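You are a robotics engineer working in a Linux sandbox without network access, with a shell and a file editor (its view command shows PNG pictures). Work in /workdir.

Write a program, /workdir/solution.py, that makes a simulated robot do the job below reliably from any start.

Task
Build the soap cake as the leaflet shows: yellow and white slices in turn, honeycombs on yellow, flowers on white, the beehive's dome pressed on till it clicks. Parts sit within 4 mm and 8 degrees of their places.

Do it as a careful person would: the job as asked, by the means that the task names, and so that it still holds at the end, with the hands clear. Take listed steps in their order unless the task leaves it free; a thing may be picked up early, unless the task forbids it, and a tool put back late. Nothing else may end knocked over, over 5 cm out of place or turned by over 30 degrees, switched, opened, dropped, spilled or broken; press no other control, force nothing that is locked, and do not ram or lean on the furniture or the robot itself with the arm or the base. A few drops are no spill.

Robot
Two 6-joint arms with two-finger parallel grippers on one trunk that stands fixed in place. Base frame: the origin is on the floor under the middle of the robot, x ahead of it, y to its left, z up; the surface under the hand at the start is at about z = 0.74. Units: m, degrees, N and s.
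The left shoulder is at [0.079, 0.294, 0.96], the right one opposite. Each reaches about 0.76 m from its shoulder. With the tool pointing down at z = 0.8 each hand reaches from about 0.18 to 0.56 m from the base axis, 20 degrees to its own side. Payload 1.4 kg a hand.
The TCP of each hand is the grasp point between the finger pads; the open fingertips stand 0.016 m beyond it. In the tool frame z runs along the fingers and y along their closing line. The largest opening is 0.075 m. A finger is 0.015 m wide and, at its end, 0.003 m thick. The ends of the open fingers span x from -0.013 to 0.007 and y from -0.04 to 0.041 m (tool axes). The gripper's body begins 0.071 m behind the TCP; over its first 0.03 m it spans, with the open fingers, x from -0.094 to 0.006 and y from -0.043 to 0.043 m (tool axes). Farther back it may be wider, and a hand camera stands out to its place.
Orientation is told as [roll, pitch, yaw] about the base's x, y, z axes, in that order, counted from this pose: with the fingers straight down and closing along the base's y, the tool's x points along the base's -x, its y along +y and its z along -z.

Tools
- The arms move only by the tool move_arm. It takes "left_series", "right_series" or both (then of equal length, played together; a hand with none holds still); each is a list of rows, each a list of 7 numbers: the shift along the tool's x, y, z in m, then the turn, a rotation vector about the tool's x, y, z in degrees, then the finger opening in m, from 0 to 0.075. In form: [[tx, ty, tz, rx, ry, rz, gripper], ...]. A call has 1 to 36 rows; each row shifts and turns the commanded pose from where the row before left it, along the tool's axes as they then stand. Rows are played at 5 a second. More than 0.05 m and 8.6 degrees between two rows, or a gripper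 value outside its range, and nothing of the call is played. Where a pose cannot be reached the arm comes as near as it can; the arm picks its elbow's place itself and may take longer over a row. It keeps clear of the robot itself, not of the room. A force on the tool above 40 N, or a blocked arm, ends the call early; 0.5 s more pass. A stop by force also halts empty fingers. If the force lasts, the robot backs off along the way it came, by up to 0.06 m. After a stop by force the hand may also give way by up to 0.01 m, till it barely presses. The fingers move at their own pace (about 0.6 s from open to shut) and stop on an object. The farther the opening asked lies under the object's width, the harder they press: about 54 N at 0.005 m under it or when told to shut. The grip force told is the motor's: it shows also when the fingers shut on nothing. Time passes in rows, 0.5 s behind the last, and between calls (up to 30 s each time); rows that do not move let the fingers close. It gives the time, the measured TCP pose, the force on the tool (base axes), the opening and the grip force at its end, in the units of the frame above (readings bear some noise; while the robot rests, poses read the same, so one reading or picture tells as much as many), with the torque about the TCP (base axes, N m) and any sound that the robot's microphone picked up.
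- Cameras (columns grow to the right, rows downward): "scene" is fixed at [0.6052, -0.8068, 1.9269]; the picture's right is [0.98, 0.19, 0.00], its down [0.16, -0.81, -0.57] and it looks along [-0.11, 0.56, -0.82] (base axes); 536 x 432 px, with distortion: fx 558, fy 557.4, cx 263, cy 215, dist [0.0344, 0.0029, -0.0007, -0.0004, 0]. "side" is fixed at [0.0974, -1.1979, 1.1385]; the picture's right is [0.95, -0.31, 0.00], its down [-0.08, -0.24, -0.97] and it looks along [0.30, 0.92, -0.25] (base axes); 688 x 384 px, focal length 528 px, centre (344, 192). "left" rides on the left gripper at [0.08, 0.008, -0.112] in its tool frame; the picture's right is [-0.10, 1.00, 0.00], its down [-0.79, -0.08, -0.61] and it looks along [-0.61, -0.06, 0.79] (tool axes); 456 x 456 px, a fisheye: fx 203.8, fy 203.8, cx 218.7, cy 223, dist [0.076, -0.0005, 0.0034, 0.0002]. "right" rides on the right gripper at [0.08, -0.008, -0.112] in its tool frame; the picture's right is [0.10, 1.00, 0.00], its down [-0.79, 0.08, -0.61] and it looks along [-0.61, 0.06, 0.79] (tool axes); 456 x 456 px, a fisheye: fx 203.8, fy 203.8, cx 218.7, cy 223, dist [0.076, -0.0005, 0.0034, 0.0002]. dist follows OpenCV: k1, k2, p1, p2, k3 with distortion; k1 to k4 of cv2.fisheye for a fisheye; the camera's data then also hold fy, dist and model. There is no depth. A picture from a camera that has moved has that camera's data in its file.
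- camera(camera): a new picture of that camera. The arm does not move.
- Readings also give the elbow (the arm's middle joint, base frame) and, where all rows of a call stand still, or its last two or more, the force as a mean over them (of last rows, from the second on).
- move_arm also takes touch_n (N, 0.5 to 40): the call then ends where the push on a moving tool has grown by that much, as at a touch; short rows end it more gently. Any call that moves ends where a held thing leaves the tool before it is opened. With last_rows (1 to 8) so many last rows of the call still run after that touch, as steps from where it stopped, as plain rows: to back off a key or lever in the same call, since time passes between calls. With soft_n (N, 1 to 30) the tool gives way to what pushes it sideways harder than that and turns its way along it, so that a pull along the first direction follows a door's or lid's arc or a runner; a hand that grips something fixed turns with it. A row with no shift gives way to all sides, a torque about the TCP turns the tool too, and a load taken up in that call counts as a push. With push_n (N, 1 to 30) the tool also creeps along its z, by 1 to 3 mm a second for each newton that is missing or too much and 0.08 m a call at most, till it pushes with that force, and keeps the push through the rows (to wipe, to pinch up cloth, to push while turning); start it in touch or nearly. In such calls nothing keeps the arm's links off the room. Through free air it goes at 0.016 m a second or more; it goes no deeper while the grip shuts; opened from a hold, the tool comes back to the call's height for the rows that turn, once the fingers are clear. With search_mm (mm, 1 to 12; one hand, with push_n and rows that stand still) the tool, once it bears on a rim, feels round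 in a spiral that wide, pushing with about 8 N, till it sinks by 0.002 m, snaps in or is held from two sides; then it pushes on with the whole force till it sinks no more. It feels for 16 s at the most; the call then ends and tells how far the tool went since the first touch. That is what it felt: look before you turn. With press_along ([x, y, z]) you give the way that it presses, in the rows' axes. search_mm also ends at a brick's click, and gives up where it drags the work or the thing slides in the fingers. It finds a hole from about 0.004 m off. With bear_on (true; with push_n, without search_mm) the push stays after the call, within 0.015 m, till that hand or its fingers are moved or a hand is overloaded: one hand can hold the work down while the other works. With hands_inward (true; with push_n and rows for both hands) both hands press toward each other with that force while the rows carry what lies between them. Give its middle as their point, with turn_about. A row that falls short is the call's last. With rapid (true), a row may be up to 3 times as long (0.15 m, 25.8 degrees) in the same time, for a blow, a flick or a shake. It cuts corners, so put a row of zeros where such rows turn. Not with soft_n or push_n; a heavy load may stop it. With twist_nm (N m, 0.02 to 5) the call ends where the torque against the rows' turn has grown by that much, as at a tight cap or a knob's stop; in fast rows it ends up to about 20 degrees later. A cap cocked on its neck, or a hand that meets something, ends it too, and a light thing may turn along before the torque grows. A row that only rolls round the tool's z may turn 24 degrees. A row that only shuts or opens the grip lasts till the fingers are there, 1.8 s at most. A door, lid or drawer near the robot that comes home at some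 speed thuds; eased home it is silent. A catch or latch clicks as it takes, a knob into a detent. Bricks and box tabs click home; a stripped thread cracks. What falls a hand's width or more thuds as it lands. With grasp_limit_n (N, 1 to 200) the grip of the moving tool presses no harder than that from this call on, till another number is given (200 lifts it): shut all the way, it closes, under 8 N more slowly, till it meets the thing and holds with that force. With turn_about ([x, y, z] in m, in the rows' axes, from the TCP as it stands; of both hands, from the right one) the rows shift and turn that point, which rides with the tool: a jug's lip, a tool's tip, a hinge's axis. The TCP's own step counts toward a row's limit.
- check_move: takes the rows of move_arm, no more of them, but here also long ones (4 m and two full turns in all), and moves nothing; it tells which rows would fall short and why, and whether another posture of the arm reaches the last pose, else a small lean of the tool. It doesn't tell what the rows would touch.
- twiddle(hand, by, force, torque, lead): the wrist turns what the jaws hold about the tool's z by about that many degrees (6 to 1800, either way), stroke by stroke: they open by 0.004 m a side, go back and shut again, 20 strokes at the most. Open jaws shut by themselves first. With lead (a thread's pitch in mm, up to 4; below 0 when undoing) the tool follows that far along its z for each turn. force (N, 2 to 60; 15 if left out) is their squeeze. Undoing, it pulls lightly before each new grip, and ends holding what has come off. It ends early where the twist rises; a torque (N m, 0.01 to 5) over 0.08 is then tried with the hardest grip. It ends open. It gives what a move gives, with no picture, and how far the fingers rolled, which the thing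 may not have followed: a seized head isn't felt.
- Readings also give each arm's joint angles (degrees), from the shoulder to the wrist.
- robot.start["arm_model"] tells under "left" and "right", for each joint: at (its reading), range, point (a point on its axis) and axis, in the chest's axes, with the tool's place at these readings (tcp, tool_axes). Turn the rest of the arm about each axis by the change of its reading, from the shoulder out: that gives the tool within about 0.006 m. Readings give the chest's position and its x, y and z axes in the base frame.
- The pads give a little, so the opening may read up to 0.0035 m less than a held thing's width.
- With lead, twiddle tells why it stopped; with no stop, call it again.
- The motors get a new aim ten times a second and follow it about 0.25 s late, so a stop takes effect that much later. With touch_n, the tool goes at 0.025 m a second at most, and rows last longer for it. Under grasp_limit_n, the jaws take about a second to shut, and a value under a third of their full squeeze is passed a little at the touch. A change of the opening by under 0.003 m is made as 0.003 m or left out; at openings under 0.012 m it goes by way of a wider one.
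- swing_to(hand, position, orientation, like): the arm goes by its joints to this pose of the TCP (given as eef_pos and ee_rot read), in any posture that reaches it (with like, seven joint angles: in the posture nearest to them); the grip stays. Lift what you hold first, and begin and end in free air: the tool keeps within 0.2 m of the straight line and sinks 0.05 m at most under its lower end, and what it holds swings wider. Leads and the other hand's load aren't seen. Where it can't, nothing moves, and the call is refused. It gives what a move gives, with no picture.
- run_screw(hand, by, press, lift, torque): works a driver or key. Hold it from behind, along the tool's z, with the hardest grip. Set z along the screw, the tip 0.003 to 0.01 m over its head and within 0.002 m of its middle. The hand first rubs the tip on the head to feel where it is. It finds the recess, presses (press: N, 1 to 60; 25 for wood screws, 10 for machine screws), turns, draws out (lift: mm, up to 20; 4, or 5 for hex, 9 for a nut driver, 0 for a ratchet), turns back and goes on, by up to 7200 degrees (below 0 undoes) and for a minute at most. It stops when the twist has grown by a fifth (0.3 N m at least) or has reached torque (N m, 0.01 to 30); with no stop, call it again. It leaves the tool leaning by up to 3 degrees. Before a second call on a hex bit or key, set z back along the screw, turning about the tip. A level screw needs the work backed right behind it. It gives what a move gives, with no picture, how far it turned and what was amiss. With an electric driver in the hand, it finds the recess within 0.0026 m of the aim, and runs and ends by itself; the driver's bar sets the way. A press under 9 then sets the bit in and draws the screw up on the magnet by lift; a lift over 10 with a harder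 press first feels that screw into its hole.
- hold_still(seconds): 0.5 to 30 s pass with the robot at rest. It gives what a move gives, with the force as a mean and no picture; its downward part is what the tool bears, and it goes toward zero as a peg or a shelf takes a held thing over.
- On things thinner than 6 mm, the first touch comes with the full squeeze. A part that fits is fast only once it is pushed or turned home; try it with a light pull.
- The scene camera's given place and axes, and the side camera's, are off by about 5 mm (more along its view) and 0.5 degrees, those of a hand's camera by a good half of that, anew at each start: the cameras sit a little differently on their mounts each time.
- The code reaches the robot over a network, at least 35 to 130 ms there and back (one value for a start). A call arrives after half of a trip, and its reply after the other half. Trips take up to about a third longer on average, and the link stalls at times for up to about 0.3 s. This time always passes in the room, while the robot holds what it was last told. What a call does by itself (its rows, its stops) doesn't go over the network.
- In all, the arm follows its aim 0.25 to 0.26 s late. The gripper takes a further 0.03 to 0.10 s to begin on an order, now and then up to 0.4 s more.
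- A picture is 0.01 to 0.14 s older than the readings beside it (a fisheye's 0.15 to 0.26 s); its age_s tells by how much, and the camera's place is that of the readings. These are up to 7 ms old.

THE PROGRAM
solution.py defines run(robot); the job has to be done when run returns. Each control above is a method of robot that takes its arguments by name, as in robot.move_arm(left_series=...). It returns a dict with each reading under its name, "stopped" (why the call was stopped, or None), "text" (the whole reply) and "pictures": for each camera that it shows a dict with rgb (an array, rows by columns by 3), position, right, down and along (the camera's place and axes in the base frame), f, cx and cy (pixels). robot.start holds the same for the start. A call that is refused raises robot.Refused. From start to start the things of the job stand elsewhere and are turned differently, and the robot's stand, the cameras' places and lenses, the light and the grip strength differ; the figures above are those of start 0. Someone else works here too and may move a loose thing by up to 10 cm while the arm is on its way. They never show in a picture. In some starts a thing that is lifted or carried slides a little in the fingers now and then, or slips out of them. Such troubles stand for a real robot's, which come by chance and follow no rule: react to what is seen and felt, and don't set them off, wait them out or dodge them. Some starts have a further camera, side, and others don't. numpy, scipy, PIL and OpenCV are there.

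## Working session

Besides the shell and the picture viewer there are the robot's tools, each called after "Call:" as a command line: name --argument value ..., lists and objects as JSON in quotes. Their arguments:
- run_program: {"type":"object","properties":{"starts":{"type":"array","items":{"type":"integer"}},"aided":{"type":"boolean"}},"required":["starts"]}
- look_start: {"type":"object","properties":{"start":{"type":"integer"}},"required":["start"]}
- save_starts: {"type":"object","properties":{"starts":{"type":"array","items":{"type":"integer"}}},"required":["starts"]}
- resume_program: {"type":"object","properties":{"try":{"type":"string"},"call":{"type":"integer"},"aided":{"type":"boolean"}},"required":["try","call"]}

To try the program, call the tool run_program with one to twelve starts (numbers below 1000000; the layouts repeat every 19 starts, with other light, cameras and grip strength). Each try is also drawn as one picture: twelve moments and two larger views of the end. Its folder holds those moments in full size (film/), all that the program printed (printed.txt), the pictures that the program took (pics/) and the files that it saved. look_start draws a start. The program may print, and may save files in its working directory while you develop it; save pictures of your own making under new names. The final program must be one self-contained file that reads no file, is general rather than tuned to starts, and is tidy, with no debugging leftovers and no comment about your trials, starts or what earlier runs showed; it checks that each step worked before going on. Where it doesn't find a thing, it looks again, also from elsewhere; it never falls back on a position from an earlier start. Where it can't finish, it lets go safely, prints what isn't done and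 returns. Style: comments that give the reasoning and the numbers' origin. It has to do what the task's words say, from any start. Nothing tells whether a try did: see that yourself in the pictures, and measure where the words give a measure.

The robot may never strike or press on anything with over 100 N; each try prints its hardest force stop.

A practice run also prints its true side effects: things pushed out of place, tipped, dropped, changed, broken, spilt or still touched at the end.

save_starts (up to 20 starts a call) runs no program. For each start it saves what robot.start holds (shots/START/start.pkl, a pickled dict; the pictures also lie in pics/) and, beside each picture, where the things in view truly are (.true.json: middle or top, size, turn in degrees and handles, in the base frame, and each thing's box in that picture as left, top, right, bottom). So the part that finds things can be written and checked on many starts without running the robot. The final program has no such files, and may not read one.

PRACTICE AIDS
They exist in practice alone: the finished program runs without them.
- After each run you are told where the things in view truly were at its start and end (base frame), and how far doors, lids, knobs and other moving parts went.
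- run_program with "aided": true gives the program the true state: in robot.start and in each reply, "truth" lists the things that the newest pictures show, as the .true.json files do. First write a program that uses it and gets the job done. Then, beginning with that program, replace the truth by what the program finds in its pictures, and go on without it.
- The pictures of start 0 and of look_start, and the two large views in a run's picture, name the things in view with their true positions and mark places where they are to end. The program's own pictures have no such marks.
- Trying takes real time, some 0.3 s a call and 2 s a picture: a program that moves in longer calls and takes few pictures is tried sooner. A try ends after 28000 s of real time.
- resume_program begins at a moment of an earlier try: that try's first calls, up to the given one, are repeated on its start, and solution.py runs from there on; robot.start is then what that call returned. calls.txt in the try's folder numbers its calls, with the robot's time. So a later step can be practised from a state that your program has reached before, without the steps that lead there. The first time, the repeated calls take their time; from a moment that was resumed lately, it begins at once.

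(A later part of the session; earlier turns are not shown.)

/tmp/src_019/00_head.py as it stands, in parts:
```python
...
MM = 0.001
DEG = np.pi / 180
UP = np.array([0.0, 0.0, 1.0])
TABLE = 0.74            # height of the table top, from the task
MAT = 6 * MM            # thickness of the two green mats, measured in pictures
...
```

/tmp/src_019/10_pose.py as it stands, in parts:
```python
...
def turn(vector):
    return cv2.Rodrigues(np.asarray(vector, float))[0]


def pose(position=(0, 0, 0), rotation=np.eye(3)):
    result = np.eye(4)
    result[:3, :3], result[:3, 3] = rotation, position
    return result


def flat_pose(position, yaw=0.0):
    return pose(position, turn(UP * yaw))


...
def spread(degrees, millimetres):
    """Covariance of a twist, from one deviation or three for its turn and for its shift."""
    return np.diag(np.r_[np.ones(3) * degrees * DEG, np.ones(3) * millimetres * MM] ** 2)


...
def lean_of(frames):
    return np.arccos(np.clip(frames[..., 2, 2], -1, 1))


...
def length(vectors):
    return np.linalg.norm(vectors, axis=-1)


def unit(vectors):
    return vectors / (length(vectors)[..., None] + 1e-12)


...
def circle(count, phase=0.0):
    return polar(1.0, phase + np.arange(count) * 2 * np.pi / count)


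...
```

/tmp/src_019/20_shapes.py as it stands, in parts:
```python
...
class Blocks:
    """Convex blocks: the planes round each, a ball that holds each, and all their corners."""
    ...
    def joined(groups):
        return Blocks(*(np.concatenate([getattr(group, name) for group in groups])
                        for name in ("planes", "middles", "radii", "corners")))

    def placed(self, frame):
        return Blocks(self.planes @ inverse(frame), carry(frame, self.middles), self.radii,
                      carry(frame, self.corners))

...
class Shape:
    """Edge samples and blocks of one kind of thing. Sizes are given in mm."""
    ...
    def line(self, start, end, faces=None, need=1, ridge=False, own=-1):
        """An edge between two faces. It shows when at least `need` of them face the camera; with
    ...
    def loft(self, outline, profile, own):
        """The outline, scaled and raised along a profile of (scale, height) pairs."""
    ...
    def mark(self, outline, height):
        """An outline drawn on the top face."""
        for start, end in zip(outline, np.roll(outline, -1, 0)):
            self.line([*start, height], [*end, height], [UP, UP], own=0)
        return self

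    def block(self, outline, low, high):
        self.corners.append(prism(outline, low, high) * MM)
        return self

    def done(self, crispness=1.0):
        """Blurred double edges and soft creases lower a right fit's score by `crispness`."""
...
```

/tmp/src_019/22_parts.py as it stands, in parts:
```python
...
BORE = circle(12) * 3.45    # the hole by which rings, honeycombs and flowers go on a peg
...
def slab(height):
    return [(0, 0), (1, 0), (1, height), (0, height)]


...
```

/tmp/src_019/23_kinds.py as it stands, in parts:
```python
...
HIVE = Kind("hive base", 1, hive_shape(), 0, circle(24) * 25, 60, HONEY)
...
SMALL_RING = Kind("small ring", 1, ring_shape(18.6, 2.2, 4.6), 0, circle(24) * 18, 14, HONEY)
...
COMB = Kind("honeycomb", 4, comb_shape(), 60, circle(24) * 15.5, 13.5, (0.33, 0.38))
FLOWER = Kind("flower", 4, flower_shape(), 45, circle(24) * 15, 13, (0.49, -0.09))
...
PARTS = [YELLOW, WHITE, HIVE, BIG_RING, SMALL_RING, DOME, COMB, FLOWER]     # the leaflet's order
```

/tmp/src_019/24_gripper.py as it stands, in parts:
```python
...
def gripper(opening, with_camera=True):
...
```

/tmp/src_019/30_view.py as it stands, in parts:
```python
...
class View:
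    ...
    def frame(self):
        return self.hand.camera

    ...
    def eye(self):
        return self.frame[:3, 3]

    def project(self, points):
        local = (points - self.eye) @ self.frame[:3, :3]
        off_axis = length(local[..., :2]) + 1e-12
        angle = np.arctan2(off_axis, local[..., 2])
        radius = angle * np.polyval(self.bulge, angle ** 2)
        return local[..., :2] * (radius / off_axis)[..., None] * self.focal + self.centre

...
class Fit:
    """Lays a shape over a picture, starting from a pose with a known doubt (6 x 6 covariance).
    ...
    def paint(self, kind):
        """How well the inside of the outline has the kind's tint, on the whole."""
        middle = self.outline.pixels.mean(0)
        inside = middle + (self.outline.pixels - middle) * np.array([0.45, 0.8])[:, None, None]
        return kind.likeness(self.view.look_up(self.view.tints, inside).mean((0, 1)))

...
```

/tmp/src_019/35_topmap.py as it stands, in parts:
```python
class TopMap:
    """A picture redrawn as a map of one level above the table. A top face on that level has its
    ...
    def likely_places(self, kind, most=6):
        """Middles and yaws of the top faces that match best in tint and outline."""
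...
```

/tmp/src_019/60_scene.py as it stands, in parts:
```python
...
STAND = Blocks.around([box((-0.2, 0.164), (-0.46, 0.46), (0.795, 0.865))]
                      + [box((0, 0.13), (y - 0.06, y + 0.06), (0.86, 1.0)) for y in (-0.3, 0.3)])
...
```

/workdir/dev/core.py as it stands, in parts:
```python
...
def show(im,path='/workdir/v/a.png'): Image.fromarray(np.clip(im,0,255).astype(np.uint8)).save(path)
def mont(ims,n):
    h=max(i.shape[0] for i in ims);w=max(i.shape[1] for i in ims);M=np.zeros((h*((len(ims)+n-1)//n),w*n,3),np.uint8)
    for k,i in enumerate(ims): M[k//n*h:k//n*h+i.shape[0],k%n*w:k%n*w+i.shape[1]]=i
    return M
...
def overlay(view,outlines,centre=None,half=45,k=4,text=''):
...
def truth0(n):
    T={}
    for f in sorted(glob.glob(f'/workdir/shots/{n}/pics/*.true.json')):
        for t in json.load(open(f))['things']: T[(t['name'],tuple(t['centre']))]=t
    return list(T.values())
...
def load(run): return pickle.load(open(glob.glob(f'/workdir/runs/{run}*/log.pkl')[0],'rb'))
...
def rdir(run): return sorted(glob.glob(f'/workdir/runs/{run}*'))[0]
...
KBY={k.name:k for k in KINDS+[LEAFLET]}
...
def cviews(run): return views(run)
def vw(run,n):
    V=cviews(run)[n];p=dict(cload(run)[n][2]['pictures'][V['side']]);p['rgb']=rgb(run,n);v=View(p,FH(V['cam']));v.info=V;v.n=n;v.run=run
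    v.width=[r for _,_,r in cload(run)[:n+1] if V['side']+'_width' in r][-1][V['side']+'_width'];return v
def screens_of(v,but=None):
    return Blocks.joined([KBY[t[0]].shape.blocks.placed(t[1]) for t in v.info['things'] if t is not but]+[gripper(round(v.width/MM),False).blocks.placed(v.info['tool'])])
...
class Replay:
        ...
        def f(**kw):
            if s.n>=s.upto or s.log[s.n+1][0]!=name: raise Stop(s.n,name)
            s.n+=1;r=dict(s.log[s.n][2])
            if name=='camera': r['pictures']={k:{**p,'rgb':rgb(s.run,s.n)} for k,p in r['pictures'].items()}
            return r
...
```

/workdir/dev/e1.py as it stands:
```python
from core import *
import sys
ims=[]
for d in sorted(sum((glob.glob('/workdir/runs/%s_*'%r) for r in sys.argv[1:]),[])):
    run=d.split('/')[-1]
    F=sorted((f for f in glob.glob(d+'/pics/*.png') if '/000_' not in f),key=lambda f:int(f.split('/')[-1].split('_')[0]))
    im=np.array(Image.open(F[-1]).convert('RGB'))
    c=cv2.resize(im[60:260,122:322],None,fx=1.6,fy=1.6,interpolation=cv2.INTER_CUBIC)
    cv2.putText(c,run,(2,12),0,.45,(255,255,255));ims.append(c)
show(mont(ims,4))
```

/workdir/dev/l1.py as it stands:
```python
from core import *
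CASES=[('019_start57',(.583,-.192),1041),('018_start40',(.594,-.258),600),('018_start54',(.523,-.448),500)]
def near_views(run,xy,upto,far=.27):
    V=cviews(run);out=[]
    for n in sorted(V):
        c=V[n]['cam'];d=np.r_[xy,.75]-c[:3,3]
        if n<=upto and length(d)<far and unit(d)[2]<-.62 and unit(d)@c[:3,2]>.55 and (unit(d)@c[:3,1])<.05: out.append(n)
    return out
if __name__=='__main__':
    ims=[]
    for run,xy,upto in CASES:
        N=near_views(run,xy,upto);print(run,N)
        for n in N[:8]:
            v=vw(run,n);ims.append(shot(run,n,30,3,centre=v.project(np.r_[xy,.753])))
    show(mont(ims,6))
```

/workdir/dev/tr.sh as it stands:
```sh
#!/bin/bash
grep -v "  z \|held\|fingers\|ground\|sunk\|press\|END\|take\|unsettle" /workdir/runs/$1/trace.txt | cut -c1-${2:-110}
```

View /workdir/v/a.png

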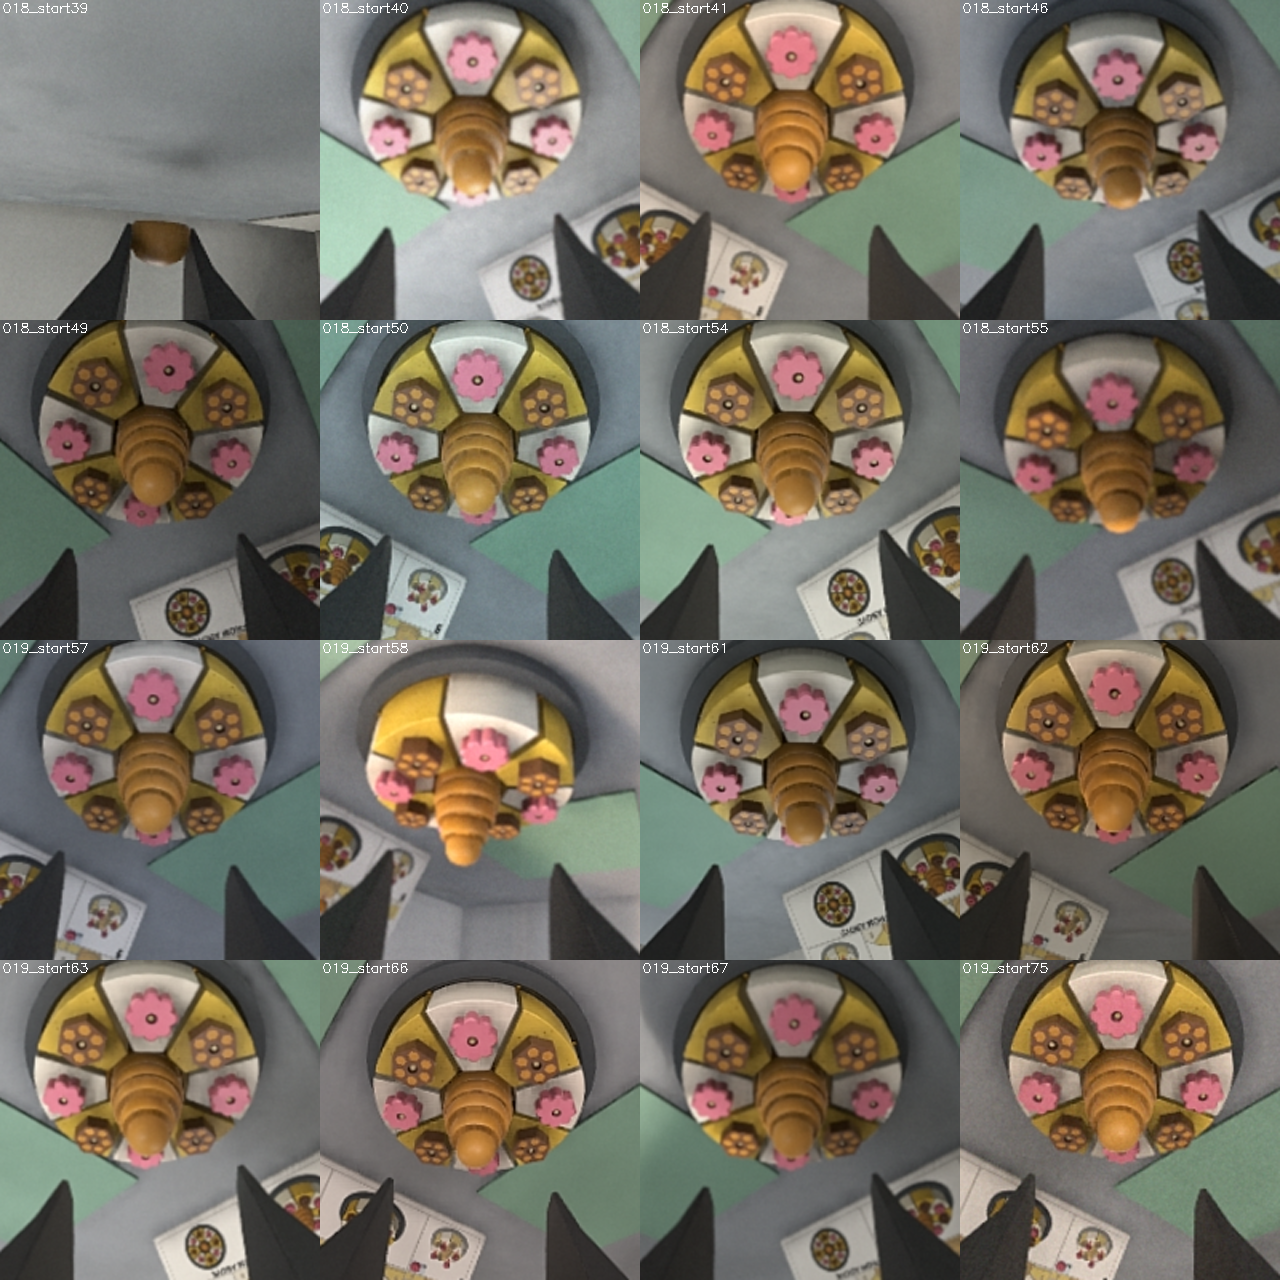

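```bash
cd /workdir/dev && cat rec.py | head -80; cat > c1.py <<'E'
from core import *
ims=[]
for run in ['019_start57','019_start63','019_start66','018_start40','018_start50','019_start62']:
    V=cviews(run);C=[]
    for n in sorted(V):
        for t in V[n]['things']:
            if t[0]=='honeycomb' and t[2]>1:
                c=V[n]['cam'];d=t[1][:3,3]-c[:3,3]
                if length(d)<.16 and abs(t[1][2,3]-.743)<.006: C.append((length(d),n,t,-unit(d)[2]))
    C.sort(key=lambda c:c[3])
    for _,n,t,s in [C[0],C[len(C)//3],C[2*len(C)//3],C[-1]]:
        v=vw(run,n);ims.append(overlay(v,[],v.project(t[1][:3,3]+UP*.007),26,6,'%s %d %.2f'%(run,n,s)))
show(mont(ims,4)[:1250])
E
python c1.py
```

```text
import pickle as _pk, time as _tm, traceback as _tb
SHAPES=dict(plate=PLATE.shape,slice=SLICE,comb=COMB.shape,flower=FLOWER.shape,big=BIG_RING.shape,small=SMALL_RING.shape,hive=HIVE.shape,dome=DOME.shape,leaflet=LEAFLET.shape)
class Recorder:
    def __init__(s,robot): s._r=robot; s.start=robot.start; s.Refused=robot.Refused; s.log=[('start',{},s.slim(robot.start))]
    @staticmethod
    def slim(r):
        r=dict(r);r['pictures']={k:{a:b for a,b in p.items() if a!='rgb'} for k,p in r.get('pictures',{}).items()};return r
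    def __getattr__(s,name):
        if name.startswith('_'): raise AttributeError(name)
        def f(**kw):
            r=getattr(s._r,name)(**kw); s.log.append((name,kw,s.slim(r))); return r
        return f
_R=[None];_T=[];_V={}
def _n(): return len(_R[0].log)-1
def _t(*a): _T.append('%d '%_n()+' '.join(str(x) for x in a))
def _f(v,k=1): return '['+' '.join(('%.'+str(k)+'f')%x for x in np.ravel(v))+']'
def _wrap(cls,name,before=None,after=None):
    old=getattr(cls,name)
    def new(s,*a,**k):
        if before: before(s,*a,**k)
        r=old(s,*a,**k)
        if after: after(s,r,*a,**k)
        return r
    setattr(cls,name,new)
def _hd(h,T): 
    return 'head %.0f tilt %.0f slack %.0f'%(wrapped(np.arctan2(-T[0,1],T[1,1])-h.azimuth(T[:3,3]))/DEG,np.arcsin(np.clip(T[2,0],-1,1))/-DEG,h.slack(T)/DEG)
_F=[]
_wrap(Fit,'__init__',after=lambda s,r,*a,**k:_F.append(s))
_wrap(Scene,'accept',before=lambda s,fit,rates:setattr(fit,'taken',True))
def _studied(s,r,view):
    _V[_n()]=dict(cam=view.frame,side=view.hand.side,tool=view.hand.tool,things=[(t.kind.name,t.frame,t.trust,bool(t.holder),t.seen is view) for t in s.things],
      fits=[(f.outline.pixels.astype(np.float32),f.score,f.share,f.oddness,getattr(f,'taken',False),hasattr(f,'rates'),[k for k in SHAPES if SHAPES[k] is f.shape] or ['fing']) for f in _F if f.outline is not None]);_F.clear()
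    h=view.hand
    if h.load: 
        L=h.load.local@h.hold.tool;_t('   held',h.load.seen is view,'moved',_f(twist_between(inverse(h.hold.tool),h.load.local)/np.r_[[DEG]*3,[MM]*3]))
_wrap(Scene,'study',after=_studied)
def _played(h,r,c,*a,**k):
    x=[l for l in h.reply['text'].split('\n') if 'out of reach' in l or not l.startswith(('left','right','chest','time')) and 'so far' not in l]
    if x: _t('     text',x)
_S=[]
_wrap(Hand,'play',after=_played)
_wrap(Hand,'approach',after=lambda h,m,T,*a,**k:_t('    z %.1f'%((T[2,3]-TABLE)/MM),'miss',_f(m/MM),'lead',_f(h.lead/MM),'F',_f(h.reply[h.side+'_ft_force'],0)))
_wrap(Builder,'lower',after=lambda b,r,h,over,e:_t('   sunk',r,_f(h.miss(over(0))/MM)))
_wrap(Scene,'ground',before=lambda s,v,t:_S2.append(t.frame),after=lambda s,r,v,t:_t('   ground z %.1f lean %.1f -> z %.1f'%((_S2[-1][2,3]-TABLE)/MM,lean_of(_S2[-1])/DEG,(t.position[2]-TABLE)/MM),'swell %.1f%%'%(100*s.swells[t.kind].share)))
_S2=[]
_wrap(Scene,'regain',after=lambda s,r,v,t,sc:_t('   regain from %.2f'%sc,t.seen is v))
_wrap(Hand,'set_fingers',after=lambda h,r,o:_t('   fingers %.1f -> %.1f, %.0f N'%(o/MM,h.width/MM,h.reply[h.side+'_finger_force'])))
_wrap(Builder,'fetch',before=lambda b,t,h,hold:_t('FETCH',t.kind.name,_f(t.position/MM,0),'lean %.0f'%(lean_of(t.frame)/DEG),h.side,'w %.0f floor %.0f'%(hold.width/MM,hold.floor/MM),_hd(h,t.frame@hold.tool)))
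def _off(seat,t):
    o=inverse(seat.frame)@t.frame;return _f(o[:3,3]/MM)+' yaw %.1f lean %.1f'%(wrapped(yaw_of(o),seat.kind.period or 1e-9)/DEG,lean_of(o)/DEG)
def _deliver(b,h,seat,spin): b._x=h.load;_t(' DELIVER','seat %d'%b.seats.index(seat) if seat.base else 'spot',_f(seat.frame[:3,3]/MM,0),_hd(h,seat.frame@spin@inverse(h.load.local)))
_wrap(Builder,'deliver',before=_deliver,after=lambda b,r,h,seat,spin:_t(' PLACED',_off(seat,b._x),'trust',b._x.trust))
_wrap(Seat,'take',before=lambda s,t:_t('   take',_off(s,t)))
_wrap(Builder,'press',before=lambda b,h,over:_S.append(over))
_wrap(Hand,'push_down',after=lambda h,r,f:_t('    press',f,h.load.clicked,'miss',_f(h.miss(_S[-1](0))/MM),_f(h.reply[h.side+'_ft_force'],0),'w %.1f'%(h.width/MM)))
_wrap(Builder,'find_parts',after=lambda b,r:_t('FOUND',' '.join(''.join(str(t.trust) for t in b.scene.of_kind(k)) or '-' for k in [PLATE]+PARTS)))
_wrap(Scene,'unsettle',before=lambda s,t,h:_t('   unsettle',t.kind.name,_f(t.position/MM,0),'held' if t.holder else 'seated' if t.seated else ''))
_wrap(Scene,'distrust',after=lambda s,r,t,d:d and _t('  distrust',t.kind.name,_f(t.position/MM,0),d,'->',t.trust))
_wrap(Scene,'discover_plate',after=lambda s,r,v:_t('PLATE',v.hand.side,v.hand.tied,s.plate and (_f(s.plate.position/MM),s.plate.trust)))
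_wrap(Builder,'recover',before=lambda b,*a:(_t('SETBACK',a[0],'' if isinstance(a[0],Setback) else ''.join(_tb.format_exception(a[0]))),_K.append(1),len(_K)==_MAXK+1 and 1/0))
_K=[];_MAXK=globals().get('_MAXK',10)
_B=[];_wrap(Builder,'__init__',after=lambda b,r,robot:_B.append(b))
def run(robot):
    r=_R[0]=Recorder(robot);t=_tm.time();c=_tm.process_time()
    try: job(r)
    except Exception: print(_tb.format_exc()[-900:]);_t('CRASH',_tb.format_exc())
    for s in _B[0].seats:
        if s.part: _t('END',s.kind.name,_off(s,s.part))
    _pk.dump(r.log,open('log.pkl','wb'));_pk.dump(_V,open('views.pkl','wb'));open('trace.txt','w').write('\n'.join(_T)+'\n')
    print('real %.0f cpu %.0f calls %d seated %d'%(_tm.time()-t,_tm.process_time()-c,len(r.log),sum(s.part is not None for s in _B[0].seats)))
```

View /workdir/v/a.png

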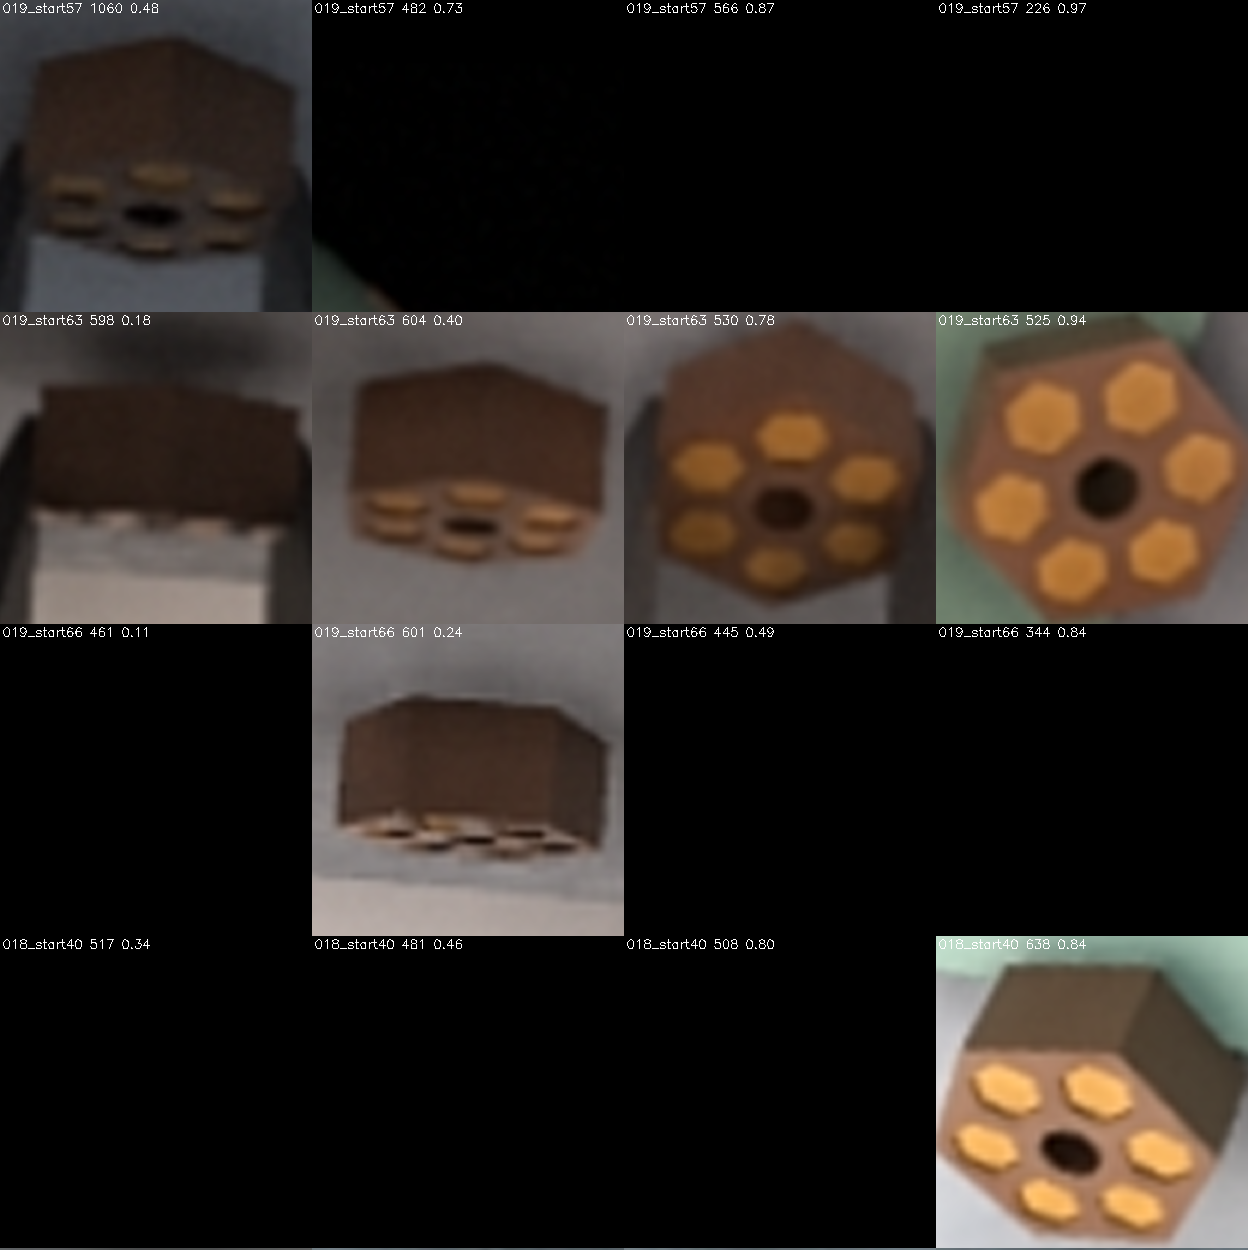

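```bash
cd /workdir/dev && python - <<'E'
from core import *
print([ (t['name'],t['size'],t['centre']) for t in truth0(0) if 'comb' in t['name'] or 'flower' in t['name']][:8])
E
cat > c2.py <<'E'
from core import *
import random
def shape(R=17,H=13.8,top=13.8,foot=12.75,cr=4.1,cd=10.2,mode='sunk'):
    s=Shape().block(circle(6)*R,0,H).loft(circle(6)*R,slab(H),own=0)
    for way in circle(6):
        cell=way*cd+circle(6)*cr
        if mode=='mark': s.mark(cell,top);continue
        for a,b,o in zip(cell,np.roll(cell,-1,0),circle(6,np.pi/6)):
            if mode=='sunk':
                for side,h in((1,top),(-1,foot)): s.line([*a,h],[*b,h],[UP,[*o*side,0]],2,own=0)
            if mode=='sunk2':
                for side,h in((-1,top),(1,foot)): s.line([*a,h],[*b,h],[UP,[*o*side,0]],2,own=0)
    return s.mark(BORE,H).done()
def cases():
    import os
    if os.path.exists('/tmp/combcases.pkl'): return pickle.load(open('/tmp/combcases.pkl','rb'))
    C=[];random.seed(1)
    for d in sorted(glob.glob('/workdir/runs/01[89]_*')):
        run=d.split('/')[-1];V=cviews(run);L=[]
        for n in sorted(V):
            for i,t in enumerate(V[n]['things']):
                c=V[n]['cam'];d=t[1][:3,3]-c[:3,3]
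                if t[0]=='honeycomb' and t[2]>1 and t[4] and length(d)<.24 and (t[3] or t[1][2,3]<.755): L.append((run,n,i))
        C+=random.sample(L,min(10,len(L)))
    pickle.dump(C,open('/tmp/combcases.pkl','wb'));return C
def prep():
    out=[]
    for run,n,i in cases():
        v=vw(run,n);t=v.info['things'][i];out.append((v,t[1],screens_of(v,t)))
    return out
def score(s,P): return np.array([Fit(v,s,f,spread(1.5,1.),sc,60*DEG).score for v,f,sc in P])
if __name__=='__main__':
    P=prep();print(len(P))
    steep=np.array([unit(v.eye-f[:3,3])@f[:3,2] for v,f,_ in P])
    for kw in [{},dict(mode='mark'),dict(mode='mark',H=13,top=13.8),dict(mode='mark',H=13.4,top=14),dict(mode='mark',H=13,top=14),dict(mode='mark',H=13,top=13.4),dict(mode='mark',H=13.8,top=13.2),dict(H=13,top=14,foot=13),dict(H=13.3,top=14,foot=13.3),dict(H=13.3,top=14,foot=13.3,mode='sunk2')]:
        S=score(shape(**kw),P);print(kw,'%.3f'%S.mean(),np.percentile(S,[5,25,50,75]),[round(S[(steep>a)&(steep<=b)].mean(),3) for a,b in((0,.45),(.45,.7),(.7,.88),(.88,1))])
E
time python c2.py
```

```text
[('soap honeycomb', [0.034, 0.029, 0.014], [0.369, -0.378, 0.747]), ('soap flower', [0.032, 0.032, 0.014], [0.2, 0.022, 0.747]), ('soap honeycomb', [0.034, 0.029, 0.014], [0.5, -0.304, 0.753]), ('soap honeycomb', [0.034, 0.029, 0.014], [0.528, 0.193, 0.753]), ('soap flower', [0.032, 0.032, 0.014], [0.407, -0.125, 0.753]), ('soap flower', [0.032, 0.032, 0.014], [0.48, -0.235, 0.753]), ('soap honeycomb', [0.034, 0.029, 0.014], [0.583, -0.192, 0.753])]
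160
{} 0.777 [0.61 0.73 0.78 0.84] [np.float64(0.733), np.float64(0.749), np.float64(0.797), np.float64(0.773)]
{'mode': 'mark'} 0.729 [0.56 0.68 0.75 0.79] [np.float64(0.722), np.float64(0.664), np.float64(0.752), np.float64(0.764)]
{'mode': 'mark', 'H': 13, 'top': 13.8} 0.671 [0.51 0.62 0.69 0.74] [np.float64(0.682), np.float64(0.594), np.float64(0.688), np.float64(0.736)]
{'mode': 'mark', 'H': 13.4, 'top': 14} 0.692 [0.53 0.65 0.71 0.75] [np.float64(0.727), np.float64(0.62), np.float64(0.707), np.float64(0.746)]
{'mode': 'mark', 'H': 13, 'top': 14} 0.656 [0.5  0.61 0.67 0.72] [np.float64(0.673), np.float64(0.583), np.float64(0.668), np.float64(0.726)]
{'mode': 'mark', 'H': 13, 'top': 13.4} 0.698 [0.53 0.65 0.71 0.76] [np.float64(0.66), np.float64(0.619), np.float64(0.726), np.float64(0.752)]
{'mode': 'mark', 'H': 13.8, 'top': 13.2} 0.757 [0.59 0.72 0.77 0.82] [np.float64(0.758), np.float64(0.714), np.float64(0.775), np.float64(0.768)]
{'H': 13, 'top': 14, 'foot': 13} 0.699 [0.53 0.65 0.72 0.77] [np.float64(0.639), np.float64(0.623), np.float64(0.729), np.float64(0.748)]
{'H': 13.3, 'top': 14, 'foot': 13.3} 0.715 [0.54 0.66 0.74 0.79] [np.float64(0.661), np.float64(0.64), np.float64(0.746), np.float64(0.756)]
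{'H': 13.3, 'top': 14, 'foot': 13.3, 'mode': 'sunk2'} 0.700 [0.55 0.66 0.71 0.76] [np.float64(0.702), np.float64(0.653), np.float64(0.71), np.float64(0.742)]
real	0m33.157s
user	0m29.534s
sys	0m3.495s
```

```bash
cd /workdir/dev; cat > c3.py <<'E'
from core import *
for d in sorted(glob.glob('/workdir/runs/01[89]_*')):
    run=d.split('/')[-1];V=cviews(run);S={}
    for n in V:
        for f in V[n]['fits']:
            if f[4] and f[2]>.6: S.setdefault(f[6][0],[]).append(f[1])
    print(run,' '.join('%s %d/%d'%(k,100*np.percentile(S[k],10),100*np.median(S[k])) for k in ['plate','slice','hive','big','small','dome','comb','flower'] if k in S))
E
python c3.py; ./tr.sh 019_start57 | grep -n "honeycomb\|FOUND\|SETBACK" | head -50
```

```text
018_start39 plate 78/81 slice 71/84 hive 74/93 big 85/92 small 82/89 dome 87/91 comb 70/79 flower 73/87
018_start40 plate 72/79 slice 71/85 hive 73/87 big 75/90 small 70/92 dome 72/90 comb 66/80 flower 70/83
018_start41 plate 73/79 slice 74/85 hive 74/83 big 78/84 small 68/84 dome 67/81 comb 63/76 flower 71/80
018_start46 plate 75/81 slice 73/84 hive 65/80 big 78/87 small 73/91 dome 68/78 comb 65/80 flower 71/83
018_start49 plate 75/79 slice 76/86 hive 72/89 big 75/86 small 69/85 dome 63/77 comb 64/76 flower 69/76
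018_start50 plate 75/79 slice 74/85 hive 65/81 big 70/85 small 66/87 dome 61/88 comb 64/75 flower 60/77
018_start54 plate 79/86 slice 77/87 hive 64/88 big 72/82 small 59/80 dome 61/72 comb 64/75 flower 74/83
018_start55 plate 64/73 slice 69/83 hive 72/82 big 77/86 small 78/86 dome 78/85 comb 64/80 flower 72/82
019_start57 plate 73/77 slice 72/83 hive 59/71 big 80/89 small 67/89 dome 60/74 comb 64/72 flower 64/78
019_start58 plate 68/74 slice 69/83 hive 64/81 big 81/89 small 73/84 dome 59/71 comb 60/73 flower 64/78
019_start61 plate 73/87 slice 73/83 hive 66/94 big 63/79 small 69/78 dome 58/64 comb 63/72 flower 61/71
019_start62 plate 77/79 slice 75/84 hive 79/93 big 72/82 small 70/83 dome 67/86 comb 63/76 flower 70/84
019_start63 plate 67/85 slice 75/86 hive 78/91 big 83/92 small 69/83 dome 70/85 comb 63/79 flower 71/80
019_start66 plate 74/81 slice 76/86 hive 72/85 big 78/88 small 65/89 dome 64/87 comb 64/78 flower 73/85
019_start67 plate 76/80 slice 72/85 hive 70/80 big 75/85 small 70/81 dome 65/72 comb 62/75 flower 71/80
019_start75 plate 79/83 slice 78/88 hive 71/84 big 70/84 small 64/79 dome 62/76 comb 66/77 flower 68/81
5:44 FOUND 4 4431 4442 4 1 4 2 4111 4412
7:48   distrust honeycomb [524 195 745] 5 -> -1
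13:77 FOUND 4 4441 4442 4 1 4 2 1111 3214
20:92   distrust honeycomb [579 -189 745] 1 -> 0
21:97   distrust honeycomb [579 -189 745] 1 -> -1
24:196 FOUND 4 4444 4444 4 4 4 4 444 4444
44:262   distrust honeycomb [500 -301 745] 1 -> 3
45:267   distrust honeycomb [500 -301 745] 1 -> 2
50:389 FOUND 4 4444 4444 4 4 4 4 444 4444
79:649 FETCH honeycomb [525 196 745] lean 0 left w 30 floor 3 head 87 tilt -0 slack 35
83:678 FETCH honeycomb [369 -377 740] lean 0 right w 30 floor 3 head -80 tilt 16 slack 40
86:712 FETCH honeycomb [499 -302 746] lean 0 right w 30 floor 3 head 29 tilt 0 slack 33
89:734 FETCH honeycomb [259 -2 740] lean 0 left w 30 floor 3 head -33 tilt 8 slack 61
96:837 FOUND 4 4444 4444 4 4 4 4 444 4444
97:915 FOUND 4 4444 4444 4 4 4 4 444 4444
98:993 FOUND 4 4444 4444 4 4 4 4 444 4444
99:1041 FOUND 4 4444 4444 4 4 4 4 4441 4444
100:1041 FETCH honeycomb [581 -189 745] lean 14 right w 30 floor 3 head -15 tilt 18 slack 27
103:1064 FETCH honeycomb [260 -1 739] lean 1 left w 30 floor 3 head -34 tilt 25 slack 50
```

```bash
cd /workdir/dev && cat > l2.py <<'E'
from l1 import *
def scr(v,xy):
    return Blocks.joined([KBY[t[0]].shape.blocks.placed(t[1]) for t in v.info['things'] if length(t[1][:2,3]-xy)>.015]+[gripper(round(v.width/MM),False).blocks.placed(v.info['tool'])])
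def cands(v,kind,screens,floor=TABLE+MAT/2):
    level = floor + round(kind.top / (20 * MM)) * 20 * MM - 3 * MM
    for top,yaw in TopMap(v,level,0,screens).likely_places(kind,6):
        sight=(top-v.eye)/(top-v.eye)[2];foot=top+sight*(floor+kind.top-level)-UP*kind.top
        doubt=spread([4,4,{0:.1,360:8}.get(round(kind.period/DEG),60)],np.array([1,1,0])*2.5);doubt[3:,3:]+=np.outer(sight,sight)*(3.3*MM)**2
        yield flat_pose(foot,yaw),doubt
if __name__=='__main__':
  for run,xy,upto in CASES:
    for n in near_views(run,xy,upto)[:14]:
        v=vw(run,n);s=scr(v,xy)
        C=[c for c in cands(v,COMB,s) if length(c[0][:2,3]-xy)<.012]
        if not C: print(run,n,'no cand');continue
        f,d=C[0];a=Fit(v,COMB.shape,f,d,s,COMB.period)
        b=Fit(v,COMB.shape,a.frame,spread([8,8,8],[1.5,1.5,2]),s,COMB.period)
        L=max((Fit(v,COMB.shape,f@pose(UP*.012,turn([*w*14*DEG,0]))@pose(-UP*.012),d,s,COMB.period) for w in circle(6)),key=lambda f:f.score)
        print(run,n,'d %.2f steep %.2f'%(length(v.eye-f[:3,3]),unit(v.eye-f[:3,3])[2]),' | '.join('%.2f lean %2.0f'%(x.score,lean_of(x.frame)/DEG) for x in(a,b,L)),'share %.2f paint %.2f'%(a.share,a.paint(COMB)))
E
python l2.py
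```

```text
019_start57 42 d 0.26 steep 0.89 0.39 lean  3 | 0.74 lean 18 | 0.76 lean 19 share 1.00 paint 0.97
019_start57 110 d 0.27 steep 0.90 0.50 lean  5 | 0.77 lean 18 | 0.77 lean 19 share 1.00 paint 0.99
019_start57 112 d 0.23 steep 0.91 0.43 lean  5 | 0.72 lean 19 | 0.69 lean 19 share 1.00 paint 0.97
019_start57 142 d 0.27 steep 0.89 0.44 lean  2 | 0.73 lean 18 | 0.71 lean 19 share 1.00 paint 0.97
019_start57 335 d 0.26 steep 0.89 0.35 lean  1 | 0.73 lean 18 | 0.74 lean 19 share 1.00 paint 0.98
019_start57 591 d 0.14 steep 0.76 0.25 lean  4 | 0.33 lean  3 | 0.47 lean 17 share 1.00 paint 0.99
019_start57 594 d 0.13 steep 0.67 0.27 lean  2 | 0.32 lean  3 | 0.45 lean 17 share 0.97 paint 0.97
019_start57 599 d 0.12 steep 0.75 0.22 lean  2 | 0.30 lean  5 | 0.28 lean 18 share 0.97 paint 1.00
019_start57 783 d 0.26 steep 0.89 0.59 lean 10 | 0.75 lean 19 | 0.75 lean 19 share 1.00 paint 0.96
019_start57 861 d 0.26 steep 0.90 0.32 lean  2 | 0.74 lean 18 | 0.75 lean 19 share 1.00 paint 0.97
019_start57 939 d 0.26 steep 0.89 0.45 lean  3 | 0.75 lean 18 | 0.76 lean 19 share 1.00 paint 0.98
019_start57 1017 d 0.26 steep 0.89 0.28 lean  2 | 0.73 lean 18 | 0.76 lean 19 share 1.00 paint 0.98
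018_start40 128 no cand
018_start40 130 no cand
018_start40 424 no cand
018_start40 426 no cand
018_start54 50 d 0.24 steep 0.97 0.74 lean  5 | 0.77 lean 10 | 0.81 lean 16 share 0.93 paint 0.94
018_start54 481 d 0.15 steep 0.94 0.24 lean  0 | 0.39 lean  5 | 0.31 lean 13 share 1.00 paint 0.61
018_start54 484 d 0.13 steep 0.93 0.19 lean  1 | 0.36 lean  3 | 0.22 lean 11 share 1.00 paint 0.68
018_start54 489 d 0.13 steep 0.94 0.18 lean  3 | 0.38 lean  5 | 0.24 lean 12 share 1.00 paint 0.64
```

```bash
cd /workdir/dev && nproc && cat > l3.py <<'E'
from l2 import *
from multiprocessing import Pool
def one(run):
    V=cviews(run);first=min(int(l.split()[0]) for l in open(rdir(run)+'/trace.txt') if 'FETCH' in l)
    N=[n for n in sorted(V) if n<=first and any(t[0]=='leaflet' for t in V[n]['things'])];T=V[N[-1]]['things'];out=[]
    if run=='019_start57': T=T+[('honeycomb',pose([.581,-.189,.745]))]
    for n in N[:24]:
        v=vw(run,n);s=Blocks.joined([STAND]+[KBY[t[0]].shape.blocks.placed(t[1]) for t in v.info['things'] if t[0] in('plate','leaflet')]+[gripper(round(v.width/MM),False).blocks.placed(v.info['tool'])])
        for k in PARTS:
            for f,d in cands(v,k,s):
                if k is HIVE: d[3:5,3:5]+=np.eye(2)*(5.5*MM)**2
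                a=Fit(v,k.shape,f,d,s,k.period)
                if a.outline is None or a.share<.7 or a.paint(k)<.4: continue
                b=Fit(v,k.shape,a.frame,spread(8,2),s,k.period)
                if b.outline is None: continue
                near=min(T,key=lambda t:length(t[1][:2,3]-b.frame[:2,3]));dist=length(near[1][:2,3]-b.frame[:2,3])
                out.append((run,n,k.name,near[0],dist,a.score,b.score,lean_of(a.frame)/DEG,lean_of(b.frame)/DEG,b.paint(k),lean_of(near[1])/DEG,b.frame[:3,3]))
    return out
if __name__=='__main__':
    runs=[d.split('/')[-1] for d in sorted(glob.glob('/workdir/runs/01[89]_*'))]
    R=sum(Pool(4).map(one,runs),[]);pickle.dump(R,open('/tmp/l3.pkl','wb'))
E
time OMP_NUM_THREADS=1 python l3.py; cat > l4.py <<'E'
from core import *
R=pickle.load(open('/tmp/l3.pkl','rb'))
for k in PARTS:
    X=[r for r in R if r[2]==k.name];tp=np.array([r[3]==k.name and r[4]<.012 for r in X]);a=np.array([r[5] for r in X]);b=np.array([r[6] for r in X])
    row=[]
    for name,ok in [('old',a>.6),('b>.6',np.where(b>a+.1,b,a)>.6),('b>.65',(a>.6)|(b>.65)&(b>a+.1)),('b>.7',(a>.6)|(b>.7)&(b>a+.1))]:
        row.append('%s %d/%d'%(name,(ok&tp).sum(),(ok&~tp).sum()))
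    print(k.name,tp.sum(),(~tp).sum(),row)
E
python l4.py
```

```text
2
yellow slice 389 430 ['old 295/16', 'b>.6 297/16', 'b>.65 297/16', 'b>.7 297/16']
white slice 355 867 ['old 302/16', 'b>.6 305/17', 'b>.65 305/16', 'b>.7 303/16']
hive base 351 67 ['old 213/26', 'b>.6 252/28', 'b>.65 246/27', 'b>.7 238/27']
big ring 95 815 ['old 72/19', 'b>.6 80/35', 'b>.65 79/26', 'b>.7 79/24']
small ring 197 1037 ['old 107/30', 'b>.6 178/85', 'b>.65 173/76', 'b>.7 168/60']
dome 189 1196 ['old 172/49', 'b>.6 189/94', 'b>.65 189/63', 'b>.7 187/58']
honeycomb 712 210 ['old 326/35', 'b>.6 595/63', 'b>.65 573/54', 'b>.7 534/49']
flower 684 154 ['old 361/46', 'b>.6 589/74', 'b>.65 570/71', 'b>.7 538/63']
real	3m45.342s
user	7m20.288s
sys	0m1.445s
```

```bash
cd /workdir/dev && cat > l4.py <<'E'
from core import *
import collections
R=pickle.load(open('/tmp/l3.pkl','rb'))
for k in PARTS:
    X=[r for r in R if r[2]==k.name and not(r[3]==k.name and r[4]<.012)]
    for name,f in [('old',lambda r:r[5]>.6),('new',lambda r:r[5]>.6 or r[6]>.65 and r[6]>r[5]+.1)]:
        c=collections.Counter((r[3][:8],'near' if r[4]<.03 else 'far') for r in X if f(r))
        print(k.name,name,dict(c))
for k in (SMALL_RING,COMB,FLOWER):
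    X=[r for r in R if r[2]==k.name and r[3]==k.name and r[4]<.012 and r[5]<.6 and r[6]>.65]
    print(k.name,np.percentile([r[8] for r in X],[10,50,90]),np.percentile([r[7] for r in X],[10,50,90]),np.percentile([r[11][2]-TABLE for r in X],[10,50,90])/MM,np.percentile([r[5] for r in X],[10,50,90]))
E
python l4.py
```

```text
yellow slice old {('yellow s', 'near'): 16}
yellow slice new {('yellow s', 'near'): 16}
white slice old {('white sl', 'near'): 11, ('plate', 'far'): 5}
white slice new {('white sl', 'near'): 11, ('plate', 'far'): 5}
hive base old {('hive bas', 'near'): 22, ('hive bas', 'far'): 4}
hive base new {('hive bas', 'near'): 23, ('hive bas', 'far'): 4}
big ring old {('big ring', 'near'): 11, ('hive bas', 'near'): 5, ('small ri', 'near'): 2, ('leaflet', 'near'): 1}
big ring new {('big ring', 'near'): 14, ('hive bas', 'near'): 9, ('small ri', 'near'): 2, ('leaflet', 'near'): 1}
small ring old {('big ring', 'near'): 6, ('honeycom', 'near'): 18, ('small ri', 'near'): 6}
small ring new {('big ring', 'near'): 16, ('dome', 'near'): 1, ('small ri', 'near'): 25, ('honeycom', 'near'): 31, ('small ri', 'far'): 1, ('honeycom', 'far'): 1, ('hive bas', 'near'): 1}
dome old {('small ri', 'near'): 9, ('dome', 'near'): 12, ('big ring', 'near'): 10, ('honeycom', 'near'): 18}
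dome new {('small ri', 'near'): 11, ('dome', 'near'): 19, ('big ring', 'near'): 10, ('honeycom', 'near'): 23}
honeycomb old {('honeycom', 'near'): 33, ('honeycom', 'far'): 2}
honeycomb new {('honeycom', 'near'): 52, ('honeycom', 'far'): 2}
flower old {('flower', 'near'): 44, ('flower', 'far'): 2}
flower new {('flower', 'near'): 65, ('flower', 'far'): 6}
small ring [ 3.12  6.42 11.76] [1.2  2.79 4.47] [0.77 6.45 8.57] [0.19 0.27 0.36]
honeycomb [ 1.22  3.47 10.02] [1.01 2.65 5.24] [2.08 4.04 6.73] [0.26 0.38 0.53]
flower [2.46 5.01 8.68] [1.09 2.23 3.94] [2.1  6.77 8.34] [0.28 0.37 0.47]
```

```bash
cd /workdir/dev && cat > l5.py <<'E'
from core import *
import collections
R=pickle.load(open('/tmp/l3.pkl','rb'))
G_=collections.defaultdict(list)
for r in R: G_[r[0],r[1]].append(r)
for name,sc in [('old',lambda r:r[5] if r[5]>.6 else 0),('new65',lambda r:r[6] if r[6]>max(r[5],.65) else r[5] if r[5]>.6 else 0),('always',lambda r:r[6] if r[6]>.65 else 0),('always62',lambda r:r[6] if r[6]>.62 else 0),('always7',lambda r:r[6] if r[6]>.7 else 0)]:
    right=collections.Counter();wrong=collections.Counter()
    for X in G_.values():
        got=[]
        for r in sorted((r for r in X if sc(r)),key=lambda r:-sc(r)*r[9]**.3):
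            if all(length((r[11]-g[11])[:2])>.8*(KBY[r[2]].inner+KBY[g[2]].inner) for g in got): got.append(r)
        for r in got:
            if r[2]==r[3] and r[4]<.04: right[r[2][:6]]+=1
            else: wrong[r[2][:6]+'<'+r[3][:6]]+=1
    print(name,dict(right),dict(wrong))
E
python l5.py
```

```text
old {'flower': 396, 'small ': 109, 'dome': 101, 'big ri': 83, 'honeyc': 319, 'white ': 313, 'yellow': 311, 'hive b': 81} {'dome<honeyc': 3, 'white <plate': 5, 'big ri<hive b': 2, 'hive b<hive b': 2, 'small <honeyc': 3, 'big ri<leafle': 1, 'dome<small ': 1}
new65 {'flower': 411, 'dome': 104, 'small ': 112, 'big ri': 85, 'honeyc': 358, 'white ': 315, 'yellow': 313, 'hive b': 85} {'small <big ri': 2, 'dome<honeyc': 2, 'big ri<hive b': 6, 'small <honeyc': 8, 'white <plate': 5, 'hive b<hive b': 2, 'big ri<leafle': 1}
always {'flower': 403, 'dome': 104, 'small ': 112, 'big ri': 84, 'honeyc': 346, 'white ': 313, 'yellow': 310, 'hive b': 84} {'small <big ri': 2, 'big ri<hive b': 5, 'small <honeyc': 8, 'white <plate': 1, 'hive b<hive b': 2, 'dome<honeyc': 1}
always62 {'flower': 417, 'dome': 104, 'small ': 113, 'big ri': 85, 'honeyc': 358, 'white ': 314, 'yellow': 311, 'hive b': 85} {'dome<hive b': 1, 'small <big ri': 2, 'dome<honeyc': 2, 'big ri<hive b': 10, 'small <honeyc': 8, 'white <plate': 3, 'hive b<hive b': 2, 'big ri<leafle': 1}
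always7 {'flower': 377, 'dome': 104, 'small ': 111, 'big ri': 83, 'honeyc': 312, 'white ': 312, 'yellow': 308, 'hive b': 70} {'small <big ri': 2, 'big ri<hive b': 2, 'small <honeyc': 8, 'white <plate': 1}
```

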